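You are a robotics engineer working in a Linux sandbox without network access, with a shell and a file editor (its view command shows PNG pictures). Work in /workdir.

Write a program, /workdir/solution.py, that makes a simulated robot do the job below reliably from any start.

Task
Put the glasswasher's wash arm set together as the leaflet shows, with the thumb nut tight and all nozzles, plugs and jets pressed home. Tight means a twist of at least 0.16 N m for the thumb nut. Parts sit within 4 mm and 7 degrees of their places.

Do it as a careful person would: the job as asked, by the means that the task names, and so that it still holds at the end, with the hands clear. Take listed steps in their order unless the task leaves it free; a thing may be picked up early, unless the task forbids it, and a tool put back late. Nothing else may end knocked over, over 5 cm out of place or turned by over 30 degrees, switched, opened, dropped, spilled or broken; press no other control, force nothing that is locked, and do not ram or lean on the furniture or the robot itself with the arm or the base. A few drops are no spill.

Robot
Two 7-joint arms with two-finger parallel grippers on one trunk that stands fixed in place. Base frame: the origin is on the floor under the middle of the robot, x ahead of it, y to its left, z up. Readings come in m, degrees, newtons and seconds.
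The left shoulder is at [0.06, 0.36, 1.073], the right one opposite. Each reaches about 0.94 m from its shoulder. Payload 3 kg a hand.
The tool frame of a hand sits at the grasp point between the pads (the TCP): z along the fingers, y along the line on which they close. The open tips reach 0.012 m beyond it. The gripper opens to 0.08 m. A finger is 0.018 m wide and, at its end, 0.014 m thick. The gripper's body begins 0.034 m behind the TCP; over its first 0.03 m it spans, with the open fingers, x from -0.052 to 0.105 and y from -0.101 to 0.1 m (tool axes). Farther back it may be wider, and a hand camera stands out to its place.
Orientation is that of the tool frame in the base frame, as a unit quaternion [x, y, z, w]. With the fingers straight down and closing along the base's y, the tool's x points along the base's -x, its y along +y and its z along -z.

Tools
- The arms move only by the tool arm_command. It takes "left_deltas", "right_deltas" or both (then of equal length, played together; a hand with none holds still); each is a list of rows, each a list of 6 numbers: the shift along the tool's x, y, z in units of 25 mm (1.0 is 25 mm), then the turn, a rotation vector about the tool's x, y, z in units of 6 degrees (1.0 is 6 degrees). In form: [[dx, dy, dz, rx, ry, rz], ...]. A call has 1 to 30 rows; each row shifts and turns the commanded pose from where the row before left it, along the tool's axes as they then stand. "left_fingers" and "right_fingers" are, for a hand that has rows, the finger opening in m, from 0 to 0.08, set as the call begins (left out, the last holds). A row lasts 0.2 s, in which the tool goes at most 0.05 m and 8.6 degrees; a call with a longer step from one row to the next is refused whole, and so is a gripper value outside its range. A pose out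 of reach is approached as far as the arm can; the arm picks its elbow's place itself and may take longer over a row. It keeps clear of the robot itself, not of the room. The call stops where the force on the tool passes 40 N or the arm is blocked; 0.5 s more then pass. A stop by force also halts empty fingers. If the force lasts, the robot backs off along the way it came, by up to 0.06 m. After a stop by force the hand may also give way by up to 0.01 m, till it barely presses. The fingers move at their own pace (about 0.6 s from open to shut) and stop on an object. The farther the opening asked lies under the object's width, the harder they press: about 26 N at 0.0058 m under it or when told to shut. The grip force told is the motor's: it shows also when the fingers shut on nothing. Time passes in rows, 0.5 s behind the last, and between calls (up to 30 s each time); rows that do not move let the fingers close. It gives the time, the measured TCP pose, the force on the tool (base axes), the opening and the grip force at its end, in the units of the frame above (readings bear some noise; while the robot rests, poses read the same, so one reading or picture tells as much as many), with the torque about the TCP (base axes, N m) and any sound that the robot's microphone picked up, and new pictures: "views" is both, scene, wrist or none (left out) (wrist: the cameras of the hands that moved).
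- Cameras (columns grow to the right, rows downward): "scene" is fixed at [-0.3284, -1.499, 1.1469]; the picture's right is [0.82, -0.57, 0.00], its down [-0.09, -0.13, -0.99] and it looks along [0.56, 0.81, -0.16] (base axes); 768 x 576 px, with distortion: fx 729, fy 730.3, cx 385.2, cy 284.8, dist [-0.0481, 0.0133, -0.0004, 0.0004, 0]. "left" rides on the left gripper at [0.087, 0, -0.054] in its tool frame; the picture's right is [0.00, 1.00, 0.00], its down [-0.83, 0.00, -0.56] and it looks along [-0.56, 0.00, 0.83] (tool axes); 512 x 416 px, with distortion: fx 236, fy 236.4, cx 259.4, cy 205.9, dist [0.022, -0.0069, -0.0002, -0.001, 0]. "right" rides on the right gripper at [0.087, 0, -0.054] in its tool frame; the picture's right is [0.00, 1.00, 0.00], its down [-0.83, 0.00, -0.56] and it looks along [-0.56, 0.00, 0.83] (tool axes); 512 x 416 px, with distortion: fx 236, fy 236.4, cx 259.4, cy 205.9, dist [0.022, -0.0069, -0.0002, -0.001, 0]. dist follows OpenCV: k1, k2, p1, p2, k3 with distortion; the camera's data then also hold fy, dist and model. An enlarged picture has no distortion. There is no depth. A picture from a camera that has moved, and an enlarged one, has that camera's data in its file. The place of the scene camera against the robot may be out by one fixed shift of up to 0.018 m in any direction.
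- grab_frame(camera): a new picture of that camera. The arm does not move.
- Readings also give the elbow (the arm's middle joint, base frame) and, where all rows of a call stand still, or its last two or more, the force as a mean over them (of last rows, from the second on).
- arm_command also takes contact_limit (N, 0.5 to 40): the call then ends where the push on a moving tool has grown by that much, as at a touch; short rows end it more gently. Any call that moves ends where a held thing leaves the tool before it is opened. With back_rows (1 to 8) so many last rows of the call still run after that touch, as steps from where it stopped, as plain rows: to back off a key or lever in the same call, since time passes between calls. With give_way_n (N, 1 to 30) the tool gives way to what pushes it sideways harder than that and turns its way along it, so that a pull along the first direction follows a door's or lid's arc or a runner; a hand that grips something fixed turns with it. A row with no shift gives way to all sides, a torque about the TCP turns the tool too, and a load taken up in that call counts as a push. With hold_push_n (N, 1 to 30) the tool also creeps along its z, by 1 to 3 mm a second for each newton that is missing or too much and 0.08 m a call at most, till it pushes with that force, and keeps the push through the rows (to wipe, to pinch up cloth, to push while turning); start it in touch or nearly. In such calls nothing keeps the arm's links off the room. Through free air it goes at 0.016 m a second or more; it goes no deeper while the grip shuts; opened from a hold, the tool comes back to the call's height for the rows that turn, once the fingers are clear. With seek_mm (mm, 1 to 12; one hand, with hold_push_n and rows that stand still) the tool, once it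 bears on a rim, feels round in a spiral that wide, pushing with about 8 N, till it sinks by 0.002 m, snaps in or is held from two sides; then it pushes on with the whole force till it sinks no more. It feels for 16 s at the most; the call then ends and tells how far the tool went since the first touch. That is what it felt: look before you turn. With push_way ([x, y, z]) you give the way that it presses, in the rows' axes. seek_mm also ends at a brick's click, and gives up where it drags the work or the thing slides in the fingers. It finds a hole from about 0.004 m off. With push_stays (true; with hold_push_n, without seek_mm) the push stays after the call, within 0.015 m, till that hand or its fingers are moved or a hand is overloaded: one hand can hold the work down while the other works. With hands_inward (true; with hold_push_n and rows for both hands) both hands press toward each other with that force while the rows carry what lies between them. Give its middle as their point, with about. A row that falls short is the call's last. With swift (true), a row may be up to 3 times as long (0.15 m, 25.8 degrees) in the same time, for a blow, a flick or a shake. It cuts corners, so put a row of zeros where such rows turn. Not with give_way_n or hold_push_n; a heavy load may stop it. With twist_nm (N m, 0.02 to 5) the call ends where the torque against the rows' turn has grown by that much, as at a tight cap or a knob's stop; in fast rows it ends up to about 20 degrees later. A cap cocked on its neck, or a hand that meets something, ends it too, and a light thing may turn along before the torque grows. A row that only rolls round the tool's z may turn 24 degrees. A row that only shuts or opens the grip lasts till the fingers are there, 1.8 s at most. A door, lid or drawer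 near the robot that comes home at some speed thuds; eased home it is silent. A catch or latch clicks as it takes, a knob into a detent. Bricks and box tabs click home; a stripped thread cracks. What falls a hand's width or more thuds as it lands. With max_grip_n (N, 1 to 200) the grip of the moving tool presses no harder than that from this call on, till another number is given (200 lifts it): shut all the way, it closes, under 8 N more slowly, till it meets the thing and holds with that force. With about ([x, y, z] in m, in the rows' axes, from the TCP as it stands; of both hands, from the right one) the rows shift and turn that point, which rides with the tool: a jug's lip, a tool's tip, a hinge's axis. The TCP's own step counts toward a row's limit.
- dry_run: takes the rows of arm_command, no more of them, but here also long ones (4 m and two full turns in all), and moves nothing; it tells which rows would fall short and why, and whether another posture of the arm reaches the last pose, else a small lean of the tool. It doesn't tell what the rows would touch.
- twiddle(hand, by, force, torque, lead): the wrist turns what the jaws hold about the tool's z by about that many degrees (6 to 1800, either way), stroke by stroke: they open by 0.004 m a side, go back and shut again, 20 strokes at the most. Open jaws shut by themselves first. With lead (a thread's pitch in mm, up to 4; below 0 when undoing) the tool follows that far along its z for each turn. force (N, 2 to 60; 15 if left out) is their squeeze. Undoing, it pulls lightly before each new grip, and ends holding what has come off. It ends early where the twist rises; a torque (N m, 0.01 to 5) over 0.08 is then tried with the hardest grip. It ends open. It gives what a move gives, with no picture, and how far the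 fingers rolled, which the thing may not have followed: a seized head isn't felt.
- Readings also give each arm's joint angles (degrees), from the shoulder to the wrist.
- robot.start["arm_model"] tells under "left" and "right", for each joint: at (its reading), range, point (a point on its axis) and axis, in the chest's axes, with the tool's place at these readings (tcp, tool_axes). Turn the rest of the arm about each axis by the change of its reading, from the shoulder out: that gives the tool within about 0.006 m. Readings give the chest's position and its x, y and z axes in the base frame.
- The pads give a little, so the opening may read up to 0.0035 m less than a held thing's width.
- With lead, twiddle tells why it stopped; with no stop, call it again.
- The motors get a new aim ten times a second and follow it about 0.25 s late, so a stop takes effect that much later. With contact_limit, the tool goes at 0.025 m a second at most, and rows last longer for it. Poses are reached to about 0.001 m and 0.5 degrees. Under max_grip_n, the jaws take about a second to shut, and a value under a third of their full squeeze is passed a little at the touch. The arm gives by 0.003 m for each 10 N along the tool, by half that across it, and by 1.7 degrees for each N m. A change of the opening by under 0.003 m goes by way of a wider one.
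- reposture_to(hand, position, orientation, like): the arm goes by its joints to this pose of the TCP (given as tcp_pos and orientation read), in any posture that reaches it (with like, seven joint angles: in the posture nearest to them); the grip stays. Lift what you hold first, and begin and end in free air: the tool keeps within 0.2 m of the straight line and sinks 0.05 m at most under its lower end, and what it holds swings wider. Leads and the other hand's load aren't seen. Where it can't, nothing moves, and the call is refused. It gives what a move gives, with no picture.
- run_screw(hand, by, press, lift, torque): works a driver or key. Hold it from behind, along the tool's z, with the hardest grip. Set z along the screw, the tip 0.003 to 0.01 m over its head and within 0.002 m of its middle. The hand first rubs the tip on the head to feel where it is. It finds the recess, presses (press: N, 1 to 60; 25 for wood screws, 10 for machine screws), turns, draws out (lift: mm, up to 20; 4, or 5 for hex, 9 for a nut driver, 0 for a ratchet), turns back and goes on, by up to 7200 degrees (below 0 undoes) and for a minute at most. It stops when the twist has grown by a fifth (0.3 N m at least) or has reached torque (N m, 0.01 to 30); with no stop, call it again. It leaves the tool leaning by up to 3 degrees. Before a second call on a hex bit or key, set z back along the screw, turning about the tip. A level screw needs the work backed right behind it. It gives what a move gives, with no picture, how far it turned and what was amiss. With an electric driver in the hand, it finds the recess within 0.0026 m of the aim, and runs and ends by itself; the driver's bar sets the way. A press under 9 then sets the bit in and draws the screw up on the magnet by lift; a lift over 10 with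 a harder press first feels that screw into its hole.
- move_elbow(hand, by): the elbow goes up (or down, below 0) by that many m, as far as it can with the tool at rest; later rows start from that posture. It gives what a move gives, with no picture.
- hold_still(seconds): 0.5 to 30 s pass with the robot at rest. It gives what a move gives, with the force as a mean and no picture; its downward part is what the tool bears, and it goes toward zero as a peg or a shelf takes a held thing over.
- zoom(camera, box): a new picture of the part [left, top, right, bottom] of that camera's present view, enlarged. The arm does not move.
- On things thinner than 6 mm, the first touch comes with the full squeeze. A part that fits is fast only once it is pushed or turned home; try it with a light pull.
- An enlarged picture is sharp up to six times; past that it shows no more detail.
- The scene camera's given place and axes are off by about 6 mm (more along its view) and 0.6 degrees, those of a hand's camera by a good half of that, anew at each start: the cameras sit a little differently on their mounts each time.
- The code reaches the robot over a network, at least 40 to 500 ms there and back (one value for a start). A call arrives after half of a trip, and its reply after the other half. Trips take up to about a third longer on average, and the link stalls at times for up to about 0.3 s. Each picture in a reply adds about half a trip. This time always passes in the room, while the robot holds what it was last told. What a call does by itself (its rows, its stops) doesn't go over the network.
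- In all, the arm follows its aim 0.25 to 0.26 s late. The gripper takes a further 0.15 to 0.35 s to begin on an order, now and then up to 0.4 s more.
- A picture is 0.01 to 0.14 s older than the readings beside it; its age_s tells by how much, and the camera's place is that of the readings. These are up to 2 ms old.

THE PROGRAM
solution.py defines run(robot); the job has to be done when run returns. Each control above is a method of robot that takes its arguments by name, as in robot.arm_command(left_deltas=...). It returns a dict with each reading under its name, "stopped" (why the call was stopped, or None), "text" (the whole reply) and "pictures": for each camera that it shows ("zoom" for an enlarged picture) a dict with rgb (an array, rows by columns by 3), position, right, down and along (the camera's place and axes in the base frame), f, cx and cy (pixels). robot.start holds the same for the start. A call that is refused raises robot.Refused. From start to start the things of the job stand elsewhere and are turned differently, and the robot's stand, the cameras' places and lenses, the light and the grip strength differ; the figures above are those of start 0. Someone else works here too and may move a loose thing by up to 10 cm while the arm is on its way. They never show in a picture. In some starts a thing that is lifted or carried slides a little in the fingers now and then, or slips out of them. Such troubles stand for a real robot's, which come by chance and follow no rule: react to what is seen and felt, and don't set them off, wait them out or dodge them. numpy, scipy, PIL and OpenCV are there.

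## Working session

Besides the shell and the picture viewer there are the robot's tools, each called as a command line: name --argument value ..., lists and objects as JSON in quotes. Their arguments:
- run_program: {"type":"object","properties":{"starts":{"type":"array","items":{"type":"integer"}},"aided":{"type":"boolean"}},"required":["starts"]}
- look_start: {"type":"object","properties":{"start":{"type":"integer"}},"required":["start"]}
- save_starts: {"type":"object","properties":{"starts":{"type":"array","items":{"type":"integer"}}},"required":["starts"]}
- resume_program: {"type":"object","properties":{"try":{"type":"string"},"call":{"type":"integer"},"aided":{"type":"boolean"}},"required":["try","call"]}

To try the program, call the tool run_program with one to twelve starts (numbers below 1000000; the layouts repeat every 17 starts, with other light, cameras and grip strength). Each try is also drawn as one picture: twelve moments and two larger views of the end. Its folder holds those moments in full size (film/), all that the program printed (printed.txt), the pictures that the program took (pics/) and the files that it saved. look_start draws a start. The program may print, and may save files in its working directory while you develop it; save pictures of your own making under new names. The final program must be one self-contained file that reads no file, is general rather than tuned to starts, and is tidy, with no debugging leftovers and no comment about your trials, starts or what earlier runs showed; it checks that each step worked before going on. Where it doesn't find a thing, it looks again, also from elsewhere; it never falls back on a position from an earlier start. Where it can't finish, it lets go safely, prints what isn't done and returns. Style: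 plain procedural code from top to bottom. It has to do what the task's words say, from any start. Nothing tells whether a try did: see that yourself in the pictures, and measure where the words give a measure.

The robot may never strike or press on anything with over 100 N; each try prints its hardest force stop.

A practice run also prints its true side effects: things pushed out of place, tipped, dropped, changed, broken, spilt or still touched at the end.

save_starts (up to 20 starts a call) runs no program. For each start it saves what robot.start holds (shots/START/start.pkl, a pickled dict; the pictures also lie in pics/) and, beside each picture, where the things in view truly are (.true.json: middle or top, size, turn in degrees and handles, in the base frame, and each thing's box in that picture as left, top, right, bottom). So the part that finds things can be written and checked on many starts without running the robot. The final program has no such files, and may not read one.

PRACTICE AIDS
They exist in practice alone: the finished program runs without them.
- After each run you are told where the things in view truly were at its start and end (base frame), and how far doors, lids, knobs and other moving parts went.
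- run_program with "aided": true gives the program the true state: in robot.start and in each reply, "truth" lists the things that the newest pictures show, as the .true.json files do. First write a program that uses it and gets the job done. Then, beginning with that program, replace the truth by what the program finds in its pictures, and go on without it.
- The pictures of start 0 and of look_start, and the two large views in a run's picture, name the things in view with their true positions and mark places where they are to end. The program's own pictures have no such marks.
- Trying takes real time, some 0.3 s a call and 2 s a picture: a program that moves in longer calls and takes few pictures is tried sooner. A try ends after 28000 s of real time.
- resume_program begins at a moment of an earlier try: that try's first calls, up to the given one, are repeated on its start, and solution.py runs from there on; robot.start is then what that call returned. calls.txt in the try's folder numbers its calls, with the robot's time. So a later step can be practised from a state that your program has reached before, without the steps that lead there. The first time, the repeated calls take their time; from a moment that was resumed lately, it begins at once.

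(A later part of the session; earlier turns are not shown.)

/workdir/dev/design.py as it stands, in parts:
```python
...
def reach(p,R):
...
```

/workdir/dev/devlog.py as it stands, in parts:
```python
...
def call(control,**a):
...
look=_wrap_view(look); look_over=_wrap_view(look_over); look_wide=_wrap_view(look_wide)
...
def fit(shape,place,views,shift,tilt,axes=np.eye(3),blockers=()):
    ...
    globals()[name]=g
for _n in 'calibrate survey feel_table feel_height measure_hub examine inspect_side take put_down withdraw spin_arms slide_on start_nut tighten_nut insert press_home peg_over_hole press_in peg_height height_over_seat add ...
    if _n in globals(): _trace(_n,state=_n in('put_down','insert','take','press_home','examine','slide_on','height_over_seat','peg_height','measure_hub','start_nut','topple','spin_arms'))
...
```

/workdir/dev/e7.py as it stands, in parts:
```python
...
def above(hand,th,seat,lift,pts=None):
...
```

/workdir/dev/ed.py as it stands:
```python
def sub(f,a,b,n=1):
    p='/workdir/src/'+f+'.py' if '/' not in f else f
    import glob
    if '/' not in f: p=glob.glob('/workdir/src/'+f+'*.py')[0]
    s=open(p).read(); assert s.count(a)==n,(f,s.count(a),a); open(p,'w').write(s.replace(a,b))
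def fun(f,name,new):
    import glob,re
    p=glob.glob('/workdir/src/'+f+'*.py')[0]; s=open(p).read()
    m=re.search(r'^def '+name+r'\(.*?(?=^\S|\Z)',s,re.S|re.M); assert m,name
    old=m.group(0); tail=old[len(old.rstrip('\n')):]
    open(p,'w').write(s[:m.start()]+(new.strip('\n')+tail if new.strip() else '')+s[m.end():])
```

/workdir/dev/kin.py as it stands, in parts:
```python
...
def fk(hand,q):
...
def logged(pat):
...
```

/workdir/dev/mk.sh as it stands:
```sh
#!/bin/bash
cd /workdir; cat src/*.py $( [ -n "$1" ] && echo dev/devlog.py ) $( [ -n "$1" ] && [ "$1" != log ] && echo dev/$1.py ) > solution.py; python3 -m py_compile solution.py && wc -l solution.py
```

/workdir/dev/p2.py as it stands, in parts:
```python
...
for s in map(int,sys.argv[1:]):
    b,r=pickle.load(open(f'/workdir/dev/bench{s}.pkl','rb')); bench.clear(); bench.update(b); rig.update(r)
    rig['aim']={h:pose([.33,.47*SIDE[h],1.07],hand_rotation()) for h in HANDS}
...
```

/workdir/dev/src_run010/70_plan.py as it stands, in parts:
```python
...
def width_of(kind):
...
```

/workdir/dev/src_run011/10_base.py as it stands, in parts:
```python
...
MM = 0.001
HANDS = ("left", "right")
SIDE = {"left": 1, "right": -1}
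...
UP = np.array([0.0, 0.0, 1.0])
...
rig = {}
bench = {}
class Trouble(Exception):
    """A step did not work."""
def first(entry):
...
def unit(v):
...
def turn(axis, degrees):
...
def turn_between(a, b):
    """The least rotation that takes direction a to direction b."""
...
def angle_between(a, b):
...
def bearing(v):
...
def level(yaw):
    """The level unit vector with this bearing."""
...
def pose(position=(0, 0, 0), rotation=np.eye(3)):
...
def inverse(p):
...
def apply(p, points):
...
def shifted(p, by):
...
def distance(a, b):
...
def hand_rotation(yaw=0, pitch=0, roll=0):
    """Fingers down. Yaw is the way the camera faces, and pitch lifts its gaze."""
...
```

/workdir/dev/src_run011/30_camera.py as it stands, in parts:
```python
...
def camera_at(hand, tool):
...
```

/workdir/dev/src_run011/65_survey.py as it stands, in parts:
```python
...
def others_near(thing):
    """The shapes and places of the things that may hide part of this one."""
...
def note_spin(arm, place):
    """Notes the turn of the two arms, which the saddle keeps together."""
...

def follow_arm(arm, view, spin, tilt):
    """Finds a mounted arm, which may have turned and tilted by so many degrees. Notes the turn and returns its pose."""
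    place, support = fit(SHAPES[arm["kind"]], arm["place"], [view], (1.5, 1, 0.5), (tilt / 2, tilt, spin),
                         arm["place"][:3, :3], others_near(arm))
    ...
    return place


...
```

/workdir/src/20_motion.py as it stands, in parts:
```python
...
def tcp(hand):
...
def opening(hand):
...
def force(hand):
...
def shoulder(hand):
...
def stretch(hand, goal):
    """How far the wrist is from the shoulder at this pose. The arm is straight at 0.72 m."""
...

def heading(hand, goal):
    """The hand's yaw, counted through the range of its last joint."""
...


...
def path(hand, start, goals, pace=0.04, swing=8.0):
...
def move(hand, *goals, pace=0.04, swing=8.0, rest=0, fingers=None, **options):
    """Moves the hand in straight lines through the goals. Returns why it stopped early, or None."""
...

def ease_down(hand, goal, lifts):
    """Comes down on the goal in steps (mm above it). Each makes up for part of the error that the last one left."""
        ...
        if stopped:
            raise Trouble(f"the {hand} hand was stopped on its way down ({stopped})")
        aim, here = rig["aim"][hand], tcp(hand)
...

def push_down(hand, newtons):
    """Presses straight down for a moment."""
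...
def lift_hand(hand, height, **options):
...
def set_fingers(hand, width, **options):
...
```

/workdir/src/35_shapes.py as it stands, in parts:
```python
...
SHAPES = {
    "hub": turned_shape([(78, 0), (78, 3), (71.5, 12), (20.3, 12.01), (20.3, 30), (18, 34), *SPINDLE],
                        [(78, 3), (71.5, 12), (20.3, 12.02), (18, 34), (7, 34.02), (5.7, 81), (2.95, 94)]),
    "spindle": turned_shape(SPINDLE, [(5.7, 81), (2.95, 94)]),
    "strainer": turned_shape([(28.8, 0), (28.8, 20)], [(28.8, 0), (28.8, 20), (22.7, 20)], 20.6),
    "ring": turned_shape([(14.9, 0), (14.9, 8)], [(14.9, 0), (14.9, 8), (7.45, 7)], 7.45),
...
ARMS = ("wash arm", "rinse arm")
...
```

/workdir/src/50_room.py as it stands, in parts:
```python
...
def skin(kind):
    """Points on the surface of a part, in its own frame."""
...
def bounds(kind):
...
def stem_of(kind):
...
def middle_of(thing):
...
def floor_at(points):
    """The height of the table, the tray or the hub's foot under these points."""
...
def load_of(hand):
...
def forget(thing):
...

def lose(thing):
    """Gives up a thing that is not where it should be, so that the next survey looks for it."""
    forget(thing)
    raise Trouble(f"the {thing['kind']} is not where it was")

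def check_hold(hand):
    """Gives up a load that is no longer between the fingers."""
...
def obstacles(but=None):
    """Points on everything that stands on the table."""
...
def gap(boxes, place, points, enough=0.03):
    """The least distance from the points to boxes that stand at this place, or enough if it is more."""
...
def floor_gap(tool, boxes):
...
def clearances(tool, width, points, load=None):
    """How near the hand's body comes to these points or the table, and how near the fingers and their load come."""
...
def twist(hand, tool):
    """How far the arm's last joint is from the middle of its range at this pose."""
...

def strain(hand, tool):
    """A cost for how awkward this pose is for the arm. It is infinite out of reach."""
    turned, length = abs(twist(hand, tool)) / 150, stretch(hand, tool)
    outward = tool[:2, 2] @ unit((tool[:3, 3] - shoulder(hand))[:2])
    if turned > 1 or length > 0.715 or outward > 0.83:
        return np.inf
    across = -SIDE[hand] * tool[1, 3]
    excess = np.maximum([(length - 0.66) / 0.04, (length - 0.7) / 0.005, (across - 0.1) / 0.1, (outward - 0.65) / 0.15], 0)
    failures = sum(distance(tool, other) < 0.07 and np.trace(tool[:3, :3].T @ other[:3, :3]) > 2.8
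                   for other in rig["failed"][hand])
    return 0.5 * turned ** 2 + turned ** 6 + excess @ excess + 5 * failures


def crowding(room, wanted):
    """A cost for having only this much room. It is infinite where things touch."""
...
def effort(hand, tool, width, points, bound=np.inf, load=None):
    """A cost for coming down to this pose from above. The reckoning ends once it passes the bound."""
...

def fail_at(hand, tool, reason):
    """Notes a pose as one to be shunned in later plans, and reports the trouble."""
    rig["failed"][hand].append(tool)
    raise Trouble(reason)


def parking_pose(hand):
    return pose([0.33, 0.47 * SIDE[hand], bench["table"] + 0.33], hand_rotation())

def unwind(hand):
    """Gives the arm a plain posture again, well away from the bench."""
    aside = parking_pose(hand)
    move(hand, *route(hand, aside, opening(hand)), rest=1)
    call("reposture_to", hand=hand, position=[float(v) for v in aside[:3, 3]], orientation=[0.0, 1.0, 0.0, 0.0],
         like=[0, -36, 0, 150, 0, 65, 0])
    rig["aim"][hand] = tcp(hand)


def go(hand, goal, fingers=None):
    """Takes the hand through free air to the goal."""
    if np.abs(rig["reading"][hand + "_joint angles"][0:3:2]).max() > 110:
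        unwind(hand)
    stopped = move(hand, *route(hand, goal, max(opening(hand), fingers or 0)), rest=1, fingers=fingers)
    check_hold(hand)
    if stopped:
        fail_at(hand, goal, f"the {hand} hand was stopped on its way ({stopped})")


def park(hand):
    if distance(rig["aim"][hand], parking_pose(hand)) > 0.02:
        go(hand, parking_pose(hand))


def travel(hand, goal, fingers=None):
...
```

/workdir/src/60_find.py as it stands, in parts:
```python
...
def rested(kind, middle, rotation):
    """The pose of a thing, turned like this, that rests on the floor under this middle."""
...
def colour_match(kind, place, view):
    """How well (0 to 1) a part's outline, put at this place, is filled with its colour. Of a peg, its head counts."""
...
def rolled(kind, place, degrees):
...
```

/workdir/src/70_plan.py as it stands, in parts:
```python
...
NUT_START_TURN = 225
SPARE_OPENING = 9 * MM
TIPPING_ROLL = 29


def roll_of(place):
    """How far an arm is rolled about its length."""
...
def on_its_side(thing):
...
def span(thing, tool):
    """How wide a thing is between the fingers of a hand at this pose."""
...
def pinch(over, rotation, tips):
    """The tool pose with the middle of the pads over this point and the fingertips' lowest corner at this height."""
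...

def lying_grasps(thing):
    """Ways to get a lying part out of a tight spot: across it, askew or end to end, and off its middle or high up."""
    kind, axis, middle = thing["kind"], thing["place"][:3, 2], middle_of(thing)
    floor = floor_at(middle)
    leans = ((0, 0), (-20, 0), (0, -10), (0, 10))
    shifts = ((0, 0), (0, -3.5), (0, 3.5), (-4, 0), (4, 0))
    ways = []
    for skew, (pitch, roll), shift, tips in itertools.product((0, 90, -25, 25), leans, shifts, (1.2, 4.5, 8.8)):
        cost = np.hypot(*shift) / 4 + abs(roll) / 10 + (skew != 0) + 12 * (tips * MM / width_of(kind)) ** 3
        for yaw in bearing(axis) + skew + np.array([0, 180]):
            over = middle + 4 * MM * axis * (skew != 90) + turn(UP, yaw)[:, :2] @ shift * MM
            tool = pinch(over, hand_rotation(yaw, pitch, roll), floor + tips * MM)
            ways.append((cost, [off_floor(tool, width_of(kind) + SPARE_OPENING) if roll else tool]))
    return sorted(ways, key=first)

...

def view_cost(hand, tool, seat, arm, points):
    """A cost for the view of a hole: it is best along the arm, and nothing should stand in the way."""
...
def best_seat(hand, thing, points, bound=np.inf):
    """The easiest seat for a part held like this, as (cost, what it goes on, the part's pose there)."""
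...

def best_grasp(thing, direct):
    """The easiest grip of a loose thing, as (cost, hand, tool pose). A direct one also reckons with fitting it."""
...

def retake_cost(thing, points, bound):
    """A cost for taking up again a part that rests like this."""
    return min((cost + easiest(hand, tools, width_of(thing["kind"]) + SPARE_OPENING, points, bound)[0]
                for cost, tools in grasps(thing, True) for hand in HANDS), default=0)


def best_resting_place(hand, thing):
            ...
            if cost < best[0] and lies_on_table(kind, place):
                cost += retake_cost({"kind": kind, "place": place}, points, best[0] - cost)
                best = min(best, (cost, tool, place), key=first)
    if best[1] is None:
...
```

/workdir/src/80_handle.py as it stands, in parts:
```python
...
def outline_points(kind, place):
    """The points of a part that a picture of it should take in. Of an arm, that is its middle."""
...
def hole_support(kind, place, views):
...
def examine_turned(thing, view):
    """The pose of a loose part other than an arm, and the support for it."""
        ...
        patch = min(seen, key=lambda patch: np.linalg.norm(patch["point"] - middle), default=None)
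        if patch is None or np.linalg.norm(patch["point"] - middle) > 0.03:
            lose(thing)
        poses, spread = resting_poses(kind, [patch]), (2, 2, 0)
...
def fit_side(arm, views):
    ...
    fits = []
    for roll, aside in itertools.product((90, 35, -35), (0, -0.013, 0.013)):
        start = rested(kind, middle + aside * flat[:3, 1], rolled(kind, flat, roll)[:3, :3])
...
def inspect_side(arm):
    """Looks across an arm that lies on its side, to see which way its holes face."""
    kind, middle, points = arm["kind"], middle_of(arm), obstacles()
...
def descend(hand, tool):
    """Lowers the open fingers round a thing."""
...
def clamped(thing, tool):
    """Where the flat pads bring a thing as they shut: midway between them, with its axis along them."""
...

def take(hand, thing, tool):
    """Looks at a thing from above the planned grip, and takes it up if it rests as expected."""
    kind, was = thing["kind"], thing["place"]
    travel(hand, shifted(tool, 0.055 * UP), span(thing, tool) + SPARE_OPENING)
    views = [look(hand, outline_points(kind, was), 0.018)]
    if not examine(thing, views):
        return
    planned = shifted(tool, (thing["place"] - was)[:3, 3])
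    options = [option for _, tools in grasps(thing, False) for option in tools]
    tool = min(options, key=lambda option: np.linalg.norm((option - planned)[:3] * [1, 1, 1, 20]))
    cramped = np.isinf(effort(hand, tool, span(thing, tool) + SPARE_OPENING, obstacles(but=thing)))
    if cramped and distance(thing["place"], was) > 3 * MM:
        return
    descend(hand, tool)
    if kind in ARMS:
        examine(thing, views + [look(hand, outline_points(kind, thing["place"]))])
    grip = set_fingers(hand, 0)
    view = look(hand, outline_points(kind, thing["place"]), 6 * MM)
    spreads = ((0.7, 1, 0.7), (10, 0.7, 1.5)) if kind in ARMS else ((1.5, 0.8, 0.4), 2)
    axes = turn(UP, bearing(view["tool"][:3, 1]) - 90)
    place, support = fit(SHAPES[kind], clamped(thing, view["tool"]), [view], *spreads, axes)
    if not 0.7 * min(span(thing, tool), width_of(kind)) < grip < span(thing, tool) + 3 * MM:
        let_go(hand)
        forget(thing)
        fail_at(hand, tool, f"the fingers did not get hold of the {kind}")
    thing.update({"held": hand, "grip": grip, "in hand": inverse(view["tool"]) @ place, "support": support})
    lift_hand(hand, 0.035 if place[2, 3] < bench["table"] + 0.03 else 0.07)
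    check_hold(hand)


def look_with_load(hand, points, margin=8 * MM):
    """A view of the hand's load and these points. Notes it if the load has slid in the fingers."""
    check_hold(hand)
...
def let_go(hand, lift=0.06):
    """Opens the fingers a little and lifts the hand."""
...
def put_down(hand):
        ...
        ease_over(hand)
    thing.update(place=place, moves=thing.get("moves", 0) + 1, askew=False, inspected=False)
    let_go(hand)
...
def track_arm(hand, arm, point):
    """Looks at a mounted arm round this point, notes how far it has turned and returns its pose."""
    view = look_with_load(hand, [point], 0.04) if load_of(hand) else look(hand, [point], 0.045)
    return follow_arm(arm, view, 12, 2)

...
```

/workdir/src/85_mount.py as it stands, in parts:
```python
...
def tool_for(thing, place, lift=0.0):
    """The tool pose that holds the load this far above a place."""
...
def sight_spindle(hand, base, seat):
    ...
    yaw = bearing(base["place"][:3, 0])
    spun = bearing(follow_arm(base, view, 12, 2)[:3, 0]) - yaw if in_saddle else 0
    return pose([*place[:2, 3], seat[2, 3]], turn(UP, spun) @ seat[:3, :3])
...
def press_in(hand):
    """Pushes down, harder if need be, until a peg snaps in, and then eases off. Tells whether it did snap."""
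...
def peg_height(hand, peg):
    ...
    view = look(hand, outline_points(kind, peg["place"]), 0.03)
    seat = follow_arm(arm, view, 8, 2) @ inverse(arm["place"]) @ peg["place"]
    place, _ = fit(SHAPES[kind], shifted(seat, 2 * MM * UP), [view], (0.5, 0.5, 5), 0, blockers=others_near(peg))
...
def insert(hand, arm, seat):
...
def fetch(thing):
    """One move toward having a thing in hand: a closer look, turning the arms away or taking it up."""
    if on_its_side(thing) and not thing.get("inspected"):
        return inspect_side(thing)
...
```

```bash
cd /workdir && cp -r src dev/src_run016 && cat > dev/a.py <<'E'
import sys; sys.path.insert(0,'/workdir/dev')
from ed import *
sub('20','''def heading(hand, goal):''','''def wrist_bend(hand, goal):
    """How far the hand is bent down from the line of the forearm, with the elbow up. The joint ends at -33 degrees."""
    along, length = goal[:3, 2], stretch(hand, goal)
    wrist = goal[:3, 3] - 0.207 * along - shoulder(hand)
    outward = unit(wrist * [1, 1, 0])
    wrist -= 0.088 * unit(wrist - (wrist @ along) * along)
    hand_slope, arm_slope = (np.arctan2(-v[2], v @ outward) for v in (along, wrist))
    return np.degrees(hand_slope - arm_slope - np.arccos(min((length ** 2 + 0.0476) / (0.7856 * length), 1))) - 12


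def heading(hand, goal):''')
sub('20','''            raise Trouble(f"the {hand} hand was stopped on its way down ({stopped})")''','''            fail_at(hand, goal, f"the {hand} hand was stopped on its way down ({stopped})")''')
sub('20','''def ease_down(hand, goal, lifts):''','''def fail_at(hand, tool, reason):
    """Notes a pose as one to be shunned in later plans, and reports the trouble."""
    rig["failed"][hand].append(tool)
    raise Trouble(reason)


def ease_down(hand, goal, lifts):''')
fun('50','fail_at','')
fun('50','strain','''
def strain(hand, tool):
    """A cost for how awkward this pose is for the arm. It is infinite out of reach."""
    turned, length, bend = abs(twist(hand, tool)) / 150, stretch(hand, tool), wrist_bend(hand, tool)
    if turned > 1 or not 0.19 < length < 0.715 or bend < -24:
        return np.inf
    across = -SIDE[hand] * tool[1, 3]
    excess = np.maximum([(length - 0.66) / 0.04, (length - 0.7) / 0.005, (0.3 - length) / 0.06,
                         (across - 0.1) / 0.1, (-8 - bend) / 10], 0)
    failures = sum(distance(tool, other) < 0.07 and np.trace(tool[:3, :3].T @ other[:3, :3]) > 2.8
                   for other in rig["failed"][hand])
    return 0.5 * turned ** 2 + turned ** 6 + excess @ excess + 5 * failures
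''')
fun('50','route','''
def spare_reach(hand, tool):
    """How far this pose is within the arm's reach. Below zero it is outside."""
    length = stretch(hand, tool)
    return min(0.717 - length, length - 0.18, (wrist_bend(hand, tool) + 28) * MM)


def room_round(tool, width, points, load):
    """The least room that a hand and its load have at this pose."""
    under = floor_gap(tool @ load["in hand"], bounds(load["kind"])[None]) if load else np.inf
    return min(under, *clearances(tool, width, points, load))


def ways_between(hand, start, goal):
    """Ways from start to goal, the shortest first: up and over, perhaps round the front or with the hand upright."""
    front, heights = bench["station"][0, 3] + 0.03, np.arange(0, 0.25, 0.03)
    leaning = min(start[:3, 2] @ -UP, goal[:3, 2] @ -UP) < 0.97
    ways = []
    for rise, fall, round_front, righted in itertools.product(heights, heights, (0, 1), range(1 + leaning)):
        ends = [shifted(start, rise * UP), shifted(goal, fall * UP)]
        middle = [pose(p[:3, 3], hand_rotation(heading(hand, p))) if righted else p for p in ends]
        middle = [shifted(p, [min(front - p[0, 3], 0) * round_front, 0, 0]) for p in middle]
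        way = [start, ends[0], *middle, ends[1], goal]
        length = sum(map(distance, way, way[1:])) + 0.5 * (rise + fall) + 0.2 * righted
        ways.append((length, [b for a, b in zip(way, way[1:]) if not np.allclose(a, b)] or [goal]))
    return [way for _, way in sorted(ways, key=first)]


def route(hand, goal, width):
    """The shortest way to the goal that is in reach and keeps clear of everything, as a list of poses."""
    start, points, load = rig["aim"][hand], obstacles(), load_of(hand)
    wanted = min(0.022, *(room_round(end, width, points, load) - 1 * MM for end in (start, goal)))
    best, most = None, -np.inf
    for way in ways_between(hand, start, goal):
        spare = 0
        for step in path(hand, start, way, 0.025, 10)[1:]:
            near_end = min(distance(step, start), distance(step, goal)) < 0.05
            room = room_round(step, width, points, load) - (wanted if near_end else 0.022)
            spare = min(spare, room, spare_reach(hand, step) / 3)
            if spare <= most:
                break
        if spare > most:
            best, most = way, spare
        if most >= 0:
            break
    return best
''')
fun('50','unwind','''
def unwind(hand):
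    """Gives the arm a plain posture again, well away from the bench. A cramped arm may need more room for that."""
    for ahead, aside, up in ((0, 0, 0), (0.17, -0.05, 0.09), (0.12, 0.12, 0.14)):
        place = shifted(parking_pose(hand), [ahead, aside * SIDE[hand], up])
        move(hand, *route(hand, place, opening(hand)), rest=1)
        try:
            call("reposture_to", hand=hand, position=[float(v) for v in place[:3, 3]],
                 orientation=[0.0, 1.0, 0.0, 0.0], like=[0, -36, 0, 150, 0, 65, 0])
            break
        except rig["robot"].Refused as refusal:
            print(f"The {hand} arm keeps its posture here: {refusal}.")
    rig["aim"][hand] = tcp(hand)
''')
fun('50','go','''
def go(hand, goal, fingers=None):
    """Takes the hand through free air to the goal. An arm that has wound itself up is unwound first."""
    stopped = None
    for _ in range(2):
        if stopped or np.abs(rig["reading"][hand + "_joint angles"][0:3:2]).max() > 110:
            unwind(hand)
        stopped = move(hand, *route(hand, goal, max(opening(hand), fingers or 0)), rest=1, fingers=fingers)
        check_hold(hand)
        if stopped != "out of reach":
            break
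    if stopped:
        fail_at(hand, goal, f"the {hand} hand was stopped on its way ({stopped})")
''')
sub('50','''def lose(thing):
    """Gives up a thing that is not where it should be, so that the next survey looks for it."""
    forget(thing)
    raise Trouble(f"the {thing['kind']} is not where it was")''','''def lose(thing, hand):
    """Gives up a thing that this hand does not find where it should be, so that the next survey looks for it."""
    forget(thing)
    fail_at(hand, tcp(hand), f"the {thing['kind']} is not where it was")''')
E
python3 dev/a.py; grep -n "lose(" src/*; cat > dev/a.py <<'E'
from kin import *
E=[]
for run,n,hand,q,p,oor in logged('016_start*'):
    tool,_=fk(hand,q)
    if abs(q[0])<110 and abs(q[2])<110: E.append((wrist_bend(hand,tool),q[5],q[4],stretch(hand,tool)))
E=np.array(E); print(len(E))
for lo in range(-40,120,15):
    m=(E[:,0]>=lo)&(E[:,0]<lo+15)
    if m.any(): print(lo,m.sum(),np.percentile(E[m,1]-E[m,0],[0,10,50,90,100]).round(0))
print(wrist_bend('left',pose([.33,.47,1.07],hand_rotation())),stretch('left',pose([.33,.47,1.07],hand_rotation())))
E
cd dev; python3 a.py
```

```text
src/50_room.py:18:    return grid[(np.isclose(grid, low) | np.isclose(grid, high)).any(axis=1)]
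src/50_room.py:122:def lose(thing, hand):
src/50_room.py:239:        ways.append((length, [b for a, b in zip(way, way[1:]) if not np.allclose(a, b)] or [goal]))
src/80_handle.py:24:            lose(thing)
src/80_handle.py:50:        lose(thing)
src/80_handle.py:86:        lose(arm)
src/85_mount.py:153:        lose(nut)
src/85_mount.py:198:        lose(peg)
3736
-40 285 [-2.  0.  5. 88. 95.]
-25 342 [-1. -1. 21. 76. 90.]
-10 187 [-0.  1.  9. 62. 74.]
5 221 [-0. -0.  2. 58. 61.]
20 757 [-64.  -0.   3.   9.  48.]
35 691 [-0. -0.  1. 24. 35.]
50 288 [-0. -0.  5. 23. 30.]
65 336 [-1.  0.  1. 10. 23.]
80 425 [-0. -0. -0.  3. 16.]
95 12 [-0. -0.  1.  4.  9.]
110 5 [-1. -1. -0.  2.  2.]
68.33009897812296 0.28822401211825266
```

```bash
cd /workdir/dev && cat > a.py <<'E'
from kin import *
last=None
for run,n,hand,q,p,oor in logged('016_start*'):
    tool,_=fk(hand,q); b=wrist_bend(hand,tool)
    if b<-15:
        key=(run,hand,round(b/8),round(q[5]/25),oor)
        if key!=last: print(run[4:],n,hand[0],f'b{b:.0f} L{stretch(hand,tool):.2f} lean{angle_between(tool[:3,2],-UP):.0f}',q.tolist(),'OOR' if oor else '')
        last=key
E
python3 a.py | head -90
```

```text
start18 #488 r b-18 L0.50 lean44 [12, 43, 17, 114, -46, -18, 13] 
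start18 #579 r b-20 L0.54 lean46 [19, 50, 7, 105, -38, -21, 15] 
start18 #581 r b-20 L0.54 lean45 [18, 49, 8, 106, -38, -20, 15] 
start18 #584 r b-20 L0.53 lean45 [22, 47, 5, 108, -35, -21, 15] 
start18 #604 r b-19 L0.54 lean44 [21, 48, 6, 107, -35, -20, 14] 
start18 #605 r b-20 L0.54 lean45 [20, 48, 6, 107, -36, -21, 14] 
start18 #611 r b-20 L0.54 lean45 [20, 48, 7, 107, -36, -20, 14] 
start18 #614 r b-23 L0.53 lean46 [26, 46, 0, 111, -28, -24, 14] 
start18 #651 r b-28 L0.51 lean47 [34, 45, -5, 116, -14, -29, 10] 
start18 #658 r b-27 L0.51 lean46 [34, 45, -4, 116, -13, -28, 9] 
start18 #661 r b-29 L0.51 lean47 [34, 45, -4, 116, -12, -29, 9] 
start18 #664 r b-25 L0.52 lean46 [34, 44, -4, 115, -12, -25, 9] 
start18 #677 r b-15 L0.59 lean44 [-18, 61, 31, 84, -114, 20, -85] 
start20 #539 r b-16 L0.38 lean37 [-22, 37, 62, 135, -111, 46, 118] 
start20 #583 r b-20 L0.38 lean38 [-30, 52, 70, 136, -120, 56, 112] 
start20 #586 r b-18 L0.37 lean37 [-32, 51, 71, 137, -118, 56, 111] 
start20 #603 r b-30 L0.37 lean46 [-32, 55, 72, 140, -130, 65, 119] 
start20 #604 r b-20 L0.38 lean38 [-37, 68, 76, 138, -126, 70, 106] 
start20 #624 r b-21 L0.37 lean36 [-39, 67, 75, 139, -125, 65, 102] 
start20 #629 r b-19 L0.37 lean36 [-40, 64, 77, 139, -122, 64, 102] 
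start20 #636 r b-21 L0.37 lean37 [-35, 65, 73, 138, -125, 66, 107] 
start20 #640 r b-18 L0.37 lean37 [-37, 63, 76, 138, -122, 66, 106] 
start21 #252 l b-18 L0.48 lean72 [68, 37, -10, 116, -93, 62, -28] 
start22 #226 l b-36 L0.39 lean44 [108, 47, -62, 130, 137, 31, -105] 
start22 #228 l b-38 L0.40 lean45 [107, 50, -61, 129, 140, 33, -106] 
start22 #254 l b-44 L0.40 lean48 [107, 53, -60, 130, 148, 37, -110] 
start22 #257 l b-43 L0.40 lean47 [107, 52, -60, 130, 146, 36, -110] 
start22 #264 l b-43 L0.40 lean47 [106, 53, -60, 130, 146, 38, -111] 
start22 #267 l b-42 L0.40 lean47 [107, 51, -61, 131, 145, 37, -110] 
start22 #268 l b-33 L0.40 lean42 [105, 49, -59, 128, 134, 32, -103] 
start22 #284 l b-17 L0.41 lean32 [101, 46, -56, 126, 113, 30, -89] 
start22 #285 l b-25 L0.41 lean36 [101, 48, -56, 127, 124, 32, -98] 
start22 #332 l b-33 L0.39 lean44 [7, 33, 32, 142, 3, -33, -24] 
start22 #334 l b-33 L0.39 lean44 [7, 33, 32, 142, 3, -33, -24] OOR
start22 #335 l b-27 L0.38 lean45 [2, 24, 36, 144, 2, -27, -20] 
start22 #379 l b-30 L0.37 lean45 [-24, 44, 58, 146, 7, -27, -56] 
start22 #392 l b-25 L0.38 lean39 [-15, 41, 51, 143, 12, -23, -56] 
start22 #395 l b-34 L0.38 lean45 [-20, 49, 53, 144, 4, -30, -58] 
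start22 #396 l b-21 L0.39 lean37 [-14, 40, 50, 142, 13, -19, -54] 
start22 #401 l b-34 L0.37 lean46 [-20, 47, 54, 145, 4, -30, -56] 
start22 #413 l b-38 L0.37 lean48 [-22, 52, 53, 145, -1, -33, -56] 
start22 #421 l b-35 L0.37 lean47 [-21, 48, 52, 145, -1, -31, -53] 
start22 #447 l b-21 L0.39 lean38 [-17, 41, 49, 142, 2, -18, -50] 
start22 #452 l b-33 L0.38 lean47 [-22, 48, 52, 144, -5, -28, -52] 
start22 #509 l b-36 L0.38 lean47 [-18, 49, 48, 144, -5, -32, -50] 
start22 #510 l b-38 L0.38 lean47 [-17, 51, 47, 143, -6, -33, -51] OOR
start22 #511 l b-37 L0.38 lean47 [-19, 52, 49, 143, -3, -32, -55] 
start22 #514 l b-32 L0.37 lean46 [-24, 45, 56, 146, 2, -28, -54] 
start28 #251 l b-45 L0.23 lean44 [-86, 74, 69, 158, -138, 31, 50] 
start28 #262 l b-53 L0.24 lean46 [-87, 78, 64, 157, -147, 31, 51] 
start28 #274 l b-51 L0.24 lean45 [-86, 78, 63, 156, -145, 30, 50] 
start28 #277 l b-52 L0.25 lean44 [-86, 79, 63, 156, -146, 33, 51] 
start28 #281 l b-52 L0.24 lean44 [-86, 78, 64, 157, -145, 33, 51] 
start28 #285 l b-52 L0.24 lean46 [-86, 79, 62, 156, -146, 30, 49] 
start28 #287 l b-50 L0.25 lean45 [-85, 77, 63, 155, -144, 29, 48] 
start28 #294 l b-44 L0.25 lean40 [-82, 74, 66, 156, -137, 33, 48] 
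start28 #298 l b-45 L0.25 lean39 [-82, 75, 64, 155, -138, 33, 48] 
start28 #301 l b-43 L0.25 lean40 [-82, 74, 66, 155, -136, 32, 48] 
start28 #308 l b-29 L0.26 lean31 [-78, 68, 70, 155, -122, 36, 44] 
start28 #313 l b-42 L0.25 lean40 [-83, 72, 68, 156, -135, 32, 48] 
start28 #325 l b-45 L0.24 lean40 [-83, 74, 67, 157, -138, 35, 51] 
start28 #332 l b-37 L0.23 lean39 [-86, 70, 74, 159, -129, 34, 49] 
start28 #333 l b-43 L0.29 lean47 [-64, 38, 64, 153, -134, 61, -40] 
start28 #334 l b-47 L0.31 lean47 [-59, 44, 57, 151, -139, 65, -38] 
start28 #337 l b-41 L0.28 lean47 [-67, 34, 68, 154, -131, 58, -40] 
start28 #367 l b-33 L0.29 lean46 [15, 14, -7, 148, -120, 33, -21] 
start28 #369 l b-44 L0.29 lean45 [14, 18, -6, 148, -134, 33, -12] 
start28 #374 l b-43 L0.29 lean45 [15, 17, -9, 148, -133, 32, -14] 
start28 #375 l b-48 L0.23 lean44 [5, 2, 20, 156, 146, 24, -163] 
start28 #378 l b-52 L0.24 lean45 [5, 7, 19, 155, 150, 27, -171] 
start28 #386 l b-51 L0.24 lean44 [4, 6, 19, 156, 147, 27, -167] 
start28 #389 l b-52 L0.25 lean45 [5, 8, 18, 155, 149, 28, -170] 
start28 #396 l b-47 L0.24 lean42 [6, 6, 19, 154, 147, 23, -167] 
start28 #398 l b-54 L0.24 lean46 [5, 7, 18, 156, 149, 30, -171] 
start28 #402 l b-42 L0.25 lean37 [7, 9, 20, 151, 148, 17, -166] 
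start28 #403 l b-56 L0.25 lean45 [6, 10, 16, 155, 152, 30, -173] 
start28 #410 l b-46 L0.25 lean41 [7, 8, 18, 152, 149, 21, -167] 
start28 #420 l b-53 L0.24 lean46 [6, 7, 16, 156, 148, 30, -170] 
start28 #459 l b-52 L0.24 lean44 [9, 6, 15, 156, 149, 27, -168] 
start28 #461 l b-53 L0.24 lean45 [9, 7, 14, 156, 149, 29, -170] 
start28 #469 l b-52 L0.24 lean44 [9, 6, 15, 156, 149, 27, -167] 
start28 #471 l b-53 L0.24 lean46 [9, 7, 14, 156, 148, 30, -168] 
start28 #475 l b-40 L0.25 lean36 [11, 9, 16, 150, 147, 16, -164] 
start28 #480 l b-52 L0.24 lean44 [10, 6, 14, 156, 149, 27, -167] 
start28 #482 l b-54 L0.24 lean46 [10, 7, 13, 156, 149, 30, -169] 
start28 #486 l b-40 L0.25 lean36 [12, 9, 15, 150, 148, 16, -165] 
start28 #491 l b-49 L0.24 lean43 [11, 5, 14, 155, 149, 24, -166] 
start28 #501 l b-43 L0.24 lean39 [12, 6, 14, 152, 148, 18, -163] 
start28 #506 l b-45 L0.25 lean38 [12, 9, 14, 152, 148, 20, -166] 
start28 #511 l b-40 L0.23 lean40 [13, 2, 15, 154, 142, 18, -157] Exception ignored on flushing sys.stdout:
BrokenPipeError: [Errno 32] Broken pipe
```

```bash
cd /workdir && cat > dev/a.py <<'E'
import sys; sys.path.insert(0,'/workdir/dev')
from ed import *
# ---- planning
fun('70','lying_grasps','''
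def lying_grasps(thing):
    """Ways to get a lying part out of a tight spot: across it, askew or end to end, and off its middle or higher up."""
    kind, axis, middle = thing["kind"], thing["place"][:3, 2], middle_of(thing)
    floor, highest = floor_at(middle), width_of(kind) / 2 - 1.5 * MM
    shifts = ((0, 0), (0, -3.5), (0, 3.5), (-4, 0), (4, 0))
    ways = []
    for skew, pitch, shift, tips in itertools.product((0, 90, -25, 25), (0, -20, 15), shifts, (1.2 * MM, highest)):
        cost = np.hypot(*shift) / 4 + (skew != 0) + 12 * (tips / width_of(kind)) ** 3
        for yaw in bearing(axis) + skew + np.array([0, 180]):
            over = middle + 4 * MM * axis * (skew != 90) + turn(UP, yaw)[:, :2] @ shift * MM
            ways.append((cost, [pinch(over, hand_rotation(yaw, pitch), floor + tips)]))
    return sorted(ways, key=first)
''')
fun('70','view_cost','''
def out_of_sight(hand, tool, point, points):
    """Whether any of the points stand between the camera of a hand at this pose and one point."""
    toward = camera_at(hand, tool)[:3, 3] - point
    sight = np.array([[(-1.5 * MM, -1.5 * MM, 0.012), (1.5 * MM, 1.5 * MM, np.linalg.norm(toward))]])
    return gap(sight, pose(point, turn_between(UP, toward)), points[points[:, 2] > point[2]]) < 1 * MM


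def view_cost(hand, tool, seat, arm, points):
    """A cost for the view of a hole: it is best along the arm, and nothing should stand in the way."""
    blocked = out_of_sight(hand, shifted(tool, 0.012 * UP), seat[:3, 3] + 0.011 * UP, points)
    return 1.5 * (tool[:3, 1] @ arm["place"][:3, 0]) ** 2 + 3 * blocked


def grip_effort(hand, tool, thing, points, bound=np.inf):
    """The effort of gripping a thing. Nothing else may come between the pads, and it should be in sight from above."""
    width = span(thing, tool) + SPARE_OPENING
    cost = effort(hand, tool, width, points, bound)
    if cost >= bound or gap(np.array([[(-9.5 * MM, -width / 2, 0), (9.5 * MM, width / 2, 0.012)]]), tool, points) < 0:
        return np.inf
    top = apply(thing["place"], skin(thing["kind"]))[:, 2].max()
    return cost + 5 * out_of_sight(hand, shifted(tool, HOVER * UP), np.array([*middle_of(thing)[:2], top]), points)
''')
sub('70','''SPARE_OPENING = 9 * MM
''','''SPARE_OPENING = 9 * MM
HOVER = 0.055
''')
fun('70','best_grasp','''
def easiest_grip(hand, tools, thing, points, bound):
    """The tool pose that grips a thing with the least effort, as (effort, pose)."""
    best = (np.inf, None)
    for least, tool in sorted(((strain(hand, tool), tool) for tool in tools), key=first):
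        if least < min(best[0], bound):
            best = min(best, (grip_effort(hand, tool, thing, points, min(best[0], bound)), tool), key=first)
    return best


def best_grasp(thing, direct):
    """The easiest grip of a loose thing, as (cost, hand, tool pose). A direct one also reckons with fitting it."""
    points = obstacles(but=thing)
    best = (np.inf, None, None)
    for (cost, tools), hand in itertools.product(grasps(thing, direct), HANDS):
        if cost < best[0]:
            more, tool = easiest_grip(hand, tools, thing, points, best[0] - cost)
            cost += more
            if direct and cost < best[0]:
                held = {**thing, "in hand": inverse(tool) @ thing["place"]}
                cost += best_seat(hand, held, points, best[0] - cost)[0]
            best = min(best, (cost, hand, tool), key=first)
    return best
''')
fun('70','retake_cost','''
def retake_cost(thing, points, bound):
    """A cost for taking up again a part that rests like this."""
    return min((cost + easiest_grip(hand, tools, thing, points, bound)[0]
                for cost, tools in grasps(thing, True) for hand in HANDS), default=0)
''')
sub('70','''                cost += retake_cost({"kind": kind, "place": place}, points, best[0] - cost)
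''','''                cost += crowding(gap(bounds(kind)[None], place, points * [1, 1, 0] + middle), 0.015)
                cost += retake_cost({"kind": kind, "place": place}, points, best[0] - cost)
''')
E
python3 dev/a.py; grep -n "points \* \[1, 1, 0\]" src/70_plan.py
```

```text
284:                cost += crowding(gap(bounds(kind)[None], place, points * [1, 1, 0] + middle), 0.015)
```

```bash
cd /workdir && cat > dev/a.py <<'E'
import sys; sys.path.insert(0,'/workdir/dev')
from ed import *
sub('70','points * [1, 1, 0] + middle), 0.015)','points), 0.015)')
sub('80','''        if patch is None or np.linalg.norm(patch["point"] - middle) > 0.03:
            lose(thing)''','''        if patch is None or np.linalg.norm(patch["point"] - middle) > 0.03:
            lose(thing, view["hand"])''')
fun('80','examine','''
def examine_arm(arm, views):
    """The pose of a loose arm and the support for it, which is nil if its holes are not where they then should be."""
    kind, expected, blockers = arm["kind"], arm["place"], others_near(arm)
    spreads = ((2, 1.5, 1), 1.5) if arm.get("inspected") else (6, (8, 2.5, 2.5))
    axes = turn(UP, bearing(expected[:3, 0]))
    place, support = fit(SHAPES[kind], expected, views, *spreads, axes, blockers)
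    for roll in (-28, 28) if support < 0.85 and len(views) == 1 and not arm.get("inspected") else ():
        start = rested(kind, middle_of(arm), rolled(kind, expected, roll)[:3, :3])
        leaning, better = fit(SHAPES[kind], start, views, 6, (12, 2.5, 2.5), axes, blockers)
        if better > support + 0.08:
            place, support = leaning, better
    return place, support * (abs(roll_of(place)) > 55 or hole_support(kind, place, views) > 0.3)


def examine(thing, views):
    """Finds how a loose thing really rests, from close views. Tells whether that is much as expected."""
    kind, expected = thing["kind"], thing["place"]
    place, support = examine_arm(thing, views) if kind in ARMS else examine_turned(thing, views[0])
    if support < (0.55 if kind in ARMS else 0.4) or (support < 0.7 and colour_match(kind, place, views[0]) < 0.8):
        if kind not in ARMS or thing.get("inspected"):
            lose(thing, views[0]["hand"])
        thing["doubtful"] = True
        return False
    thing["place"] = place
    return distance(place, expected) < 8 * MM and angle_between(place[:3, 2], expected[:3, 2]) < 15
''')
sub('80','''itertools.product((90, 35, -35), (0, -0.013, 0.013))''','''itertools.product((90, 35, 0, -35), (0, -0.013, 0.013))''')
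sub('80','''    """Looks across an arm that lies on its side, to see which way its holes face."""''','''    """Looks across an arm that may lie on its side, to see which way its holes face."""''')
sub('80','''        lose(arm)''','''        lose(arm, views[0]["hand"])''')
fun('80','take','''
def take(hand, thing, tool):
    """Looks at a thing from above the planned grip, and takes it up if it rests as expected."""
    kind, was = thing["kind"], thing["place"]
    travel(hand, shifted(tool, HOVER * UP), span(thing, tool) + SPARE_OPENING)
    views = [look(hand, outline_points(kind, was), 0.018)]
    if not examine(thing, views):
        return
    planned = shifted(tool, (thing["place"] - was)[:3, 3])
    options = [option for _, tools in grasps(thing, False) for option in tools]
    tool = min(options, key=lambda option: np.linalg.norm((option - planned)[:3] * [1, 1, 1, 20]))
    if np.isinf(grip_effort(hand, tool, thing, obstacles(but=thing))) and thing.get("looks", 0) < 3:
        thing["looks"] = thing.get("looks", 0) + 1
        return
    descend(hand, tool)
    if kind in ARMS:
        examine(thing, views + [look(hand, outline_points(kind, thing["place"]))])
    grip = set_fingers(hand, 0)
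    view = look(hand, outline_points(kind, thing["place"]), 6 * MM)
    spreads = ((0.7, 1, 0.7), (10, 0.7, 1.5)) if kind in ARMS else ((1.5, 0.8, 0.4), 2)
    axes = turn(UP, bearing(view["tool"][:3, 1]) - 90)
    place, support = fit(SHAPES[kind], clamped(thing, view["tool"]), [view], *spreads, axes)
    widest = span(thing, tool) + (5 if kind in ARMS else 1.5) * MM
    if not 0.6 * min(span(thing, tool), width_of(kind)) < grip < widest:
        let_go(hand)
        forget(thing)
        fail_at(hand, tool, f"the fingers did not get hold of the {kind}")
    thing.update({"held": hand, "grip": grip, "in hand": inverse(view["tool"]) @ place, "support": support})
    thing["askew"] = thing.get("askew") or (kind in ARMS and abs(grip - width_of(kind)) > 1.8 * MM)
    lift_hand(hand, 0.035 if place[2, 3] < bench["table"] + 0.03 else 0.07)
    check_hold(hand)
''')
sub('80','''askew=False, inspected=False)''','''looks=0, askew=False, doubtful=False, inspected=False)''')
sub('85','''        lose(nut)''','''        lose(nut, hand)''')
sub('85','''        lose(peg)''','''        lose(peg, hand)''')
sub('85','''    if on_its_side(thing) and not thing.get("inspected"):''','''    if (on_its_side(thing) or thing.get("doubtful")) and not thing.get("inspected"):''')
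sub('65','''(1.5, 1, 0.5), (tilt / 2, tilt, spin),''','''(4, 1, 0.5), (1, 2, spin),''')
sub('65','''def follow_arm(arm, view, spin, tilt):
    """Finds a mounted arm, which may have turned and tilted by so many degrees. Notes the turn and returns its pose."""''','''def follow_arm(arm, view, spin=12):
    """Finds a mounted arm, which may have turned by so many degrees. Notes the turn and returns its pose."""''')
sub('80','follow_arm(arm, view, 12, 2)','follow_arm(arm, view)')
sub('85','follow_arm(base, view, 12, 2)','follow_arm(base, view)')
sub('85','follow_arm(arm, view, 8, 2)','follow_arm(arm, view, 8)')
E
python3 dev/a.py; grep -n "0.7 \* min\|grip <" src/*; grep -h "w0.0\| w1[3-9]" /dev/null
```

```text
src/80_handle.py:139:    if not 0.6 * min(span(thing, tool), width_of(kind)) < grip < widest:
```

```bash
cd /workdir && cat > dev/a.py <<'E'
import sys; sys.path.insert(0,'/workdir/dev')
from ed import *
sub('80','''    if not 0.6 * min(span(thing, tool), width_of(kind)) < grip < widest:
        let_go(hand)
        forget(thing)
''','''    if not 0.7 * min(span(thing, tool), width_of(kind)) < grip < widest:
        let_go(hand)
        thing.update(doubtful=True, inspected=False)
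''')
sub('85','''    if (on_its_side(thing) or thing.get("doubtful")) and not thing.get("inspected"):''','''    if thing["kind"] in ARMS and not thing.get("inspected") and (on_its_side(thing) or thing.get("doubtful")):''')
fun('85','peg_over_hole','''
def peg_over_hole(hand, arm, expected, hole):
    """Looks at the held peg and the hole. Returns the arm's pose, and where the peg's foot is from the hole."""
    view = look_with_load(hand, [apply(expected, hole)], 0.025)
    place, support = fit(SHAPES[arm["kind"]], expected, [view], (1.5, 1, 0.7), (1, 1.5, 4), expected[:3, :3],
                         others_near(arm))
    if support > 0.42:
        note_spin(arm, place)
    foot = (view["tool"] @ load_of(hand)["in hand"])[:3, 3]
    return place, apply(inverse(place), foot) - hole
''')
fun('85','insert','''
def dip_in(hand, seat, outward, side):
    """Lowers a peg leaning, so that the edge of its foot finds the hole, and rights it on the way down.

    The arm tilts a little under it. The peg leans to the given side, outward or inward, if the hand has room for that.
    """
    peg, points = load_of(hand), obstacles()
    stem = stem_of(peg["kind"])

    def tool_at(depth, aside, lean):
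        rotation = turn(np.cross(UP, outward), lean) @ seat[:3, :3]
        return tool_for(peg, pose(seat[:3, 3] + aside * MM * outward, rotation), stem - depth * MM)

    for side in (side, -side, 0):
        lowest = tool_at(4, 0, 9 * side)
        if clearances(lowest, peg["grip"], points)[0] > 3 * MM and spare_reach(hand, lowest) > 0:
            break
    move(hand, tool_at(-3, -2 * side, 9 * side), swing=3, rest=1)
    steps = tool_at(3, -2 * side, 9 * side), tool_at(4, 0.5 * side, 9 * side), tool_at(6, 0.4, 2)
    if not move(hand, *steps, pace=0.6 * MM, swing=1.5, contact_limit=3):
        move(hand, tool_at(stem / MM + 8, 0.6, 3), pace=1.5 * MM, contact_limit=3)
    push_down(hand, 4)


def went_in(hand, arm, sunk, hole):
    """Presses on a peg that stands in or squarely on its hole. Tells whether it is then deep enough to be let go."""
    snaps, deepest = rig["snaps"], -stem_of(load_of(hand)["kind"]) - 4 * MM
    sunk, foot = peg_over_hole(hand, arm, sunk, hole)
    if foot[2] < deepest or np.linalg.norm(foot[:2]) > (3 if foot[2] < -1.5 * MM else 2) * MM:
        return False
    press_in(hand)
    if rig["snaps"] == snaps:
        foot = peg_over_hole(hand, arm, sunk, hole)[1]
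    return rig["snaps"] > snaps or (deepest < foot[2] < -4.5 * MM and np.linalg.norm(foot[:2]) < 3 * MM)


def insert(hand, arm, seat):
    """Sets a peg into its hole and presses it home. After a miss it leans the other way and aims a little aside."""
    peg = load_of(hand)
    kind, stem, snaps = peg["kind"], stem_of(peg["kind"]), rig["snaps"]
    on_arm = inverse(arm["place"]) @ seat
    hole = on_arm[:3, 3] + stem * UP
    travel(hand, tool_for(peg, seat, stem + 0.035))
    for side, depth in ((1, 0), (-1, 0), (1, 1.3), (-1, -1.3), (-1, 2.4), (1, -2.4)):
        place = track_arm(hand, arm, apply(arm["place"], hole))
        offset = depth * MM * level(bearing(tcp(hand)[:3, 1]) - 90)
        ease_down(hand, shifted(tool_for(peg, place @ on_arm, stem), offset), (16, 8, 4))
        place = peg_over_hole(hand, arm, place, hole)[0]
        aim = pose(apply(place, hole) - stem * UP + offset, (arm["place"] @ on_arm)[:3, :3])
        outward = unit((aim - place)[:3, 3] * [1, 1, 0])
        dip_in(hand, aim, outward, side)
        sunk = pose(place[:3, 3], turn(np.cross(UP, outward), 3) @ arm["place"][:3, :3])
        if rig["snaps"] > snaps or went_in(hand, arm, sunk, hole):
            break
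        if lift_hand(hand, 0.012, contact_limit=8) and force(hand)[2] < -4:
            break
        move(hand, tool_for(peg, aim, stem + 0.02), pace=5 * MM, rest=1)
    else:
        fail_at(hand, tool_for(peg, seat), f"the {kind} did not go into its hole")
    let_go(hand, 0.05)
    peg.update(on=arm, place=arm["place"] @ on_arm)
    peg["home"] = peg_height(hand, peg) < 2 * MM and rig["snaps"] > snaps
''')
E
python3 dev/a.py; dev/mk.sh log; python3 dev/und.py | grep -v "unused local"; python3 dev/trials.py 016 | tail -40
```

```text
2380 solution.py
unused []
long [(376, 124), (387, 123), (390, 132), (570, 125), (991, 126), (1235, 124), (1277, 122), (1470, 122), (1861, 124), (2295, 152), (2314, 130), (2316, 152), (2319, 225), (2326, 133), (2327, 193), (2339, 192), (2343, 123), (2347, 163), (2349, 207), (2351, 247), (2361, 122), (2365, 125), (2370, 262), (2371, 187), (2380, 215)]
30 2 plug 130 lean42 view89 W- S-
30 2 plug 130 lean42 view84 V-
30 2 plug 130 lean42 view88 T- P- W-
30 2 plug 130 lean42 view90 K*
30 3 jet 108 lean13 view9 V+
30 3 jet 108 lean13 view0 T+
30 3 jet 108 lean13 view4 W-
30 3 jet 108 lean13 view8 S- O-
30 3 jet 108 lean13 view10 O-
30 3 jet 108 lean13 view1 P+
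30 3 jet 108 lean13 view2 K*
30 4 plug 130 lean1 view2 S+
31 2 plug 130 lean1 view3 W+ O- T- K+
31 2 plug 130 lean1 view2 S- T+ P-
31 2 plug 130 lean1 view1 V- K-
31 3 jet 108 lean12 view11 W- O-
31 3 jet 108 lean12 view13 V-
31 3 jet 108 lean12 view9 O- S+ W- P+ K+
33 1 jet 108 lean45 view11 V-
33 1 jet 108 lean45 view22 P-
33 1 jet 108 lean45 view14 T+
33 1 jet 108 lean45 view13 S+
33 1 jet 108 lean45 view7 O-
33 1 jet 108 lean45 view17 W-
33 1 jet 108 lean45 view19 P-
33 2 jet 58 lean45 view13 O+ W+ O+ T+
33 2 jet 58 lean45 view16 V+
33 2 jet 58 lean45 view14 T- W+ S+ P+
33 2 jet 58 lean45 view10 V+
33 2 jet 58 lean45 view11 V-
33 3 jet 108 lean45 view5 S-
33 3 jet 108 lean45 view10 O-
33 3 jet 108 lean45 view1 P+ W+
33 3 jet 108 lean45 view6 S- P-
33 3 jet 108 lean45 view0 T+
33 4 jet 58 lean41 view3 V- K+
33 4 jet 58 lean41 view0 W+ S- O+ P- K-
33 4 jet 58 lean41 view1 P+ T- W+ O- K- K+
33 4 jet 58 lean41 view5 V+
33 4 jet 58 lean41 view2 W+ S+ K-
```

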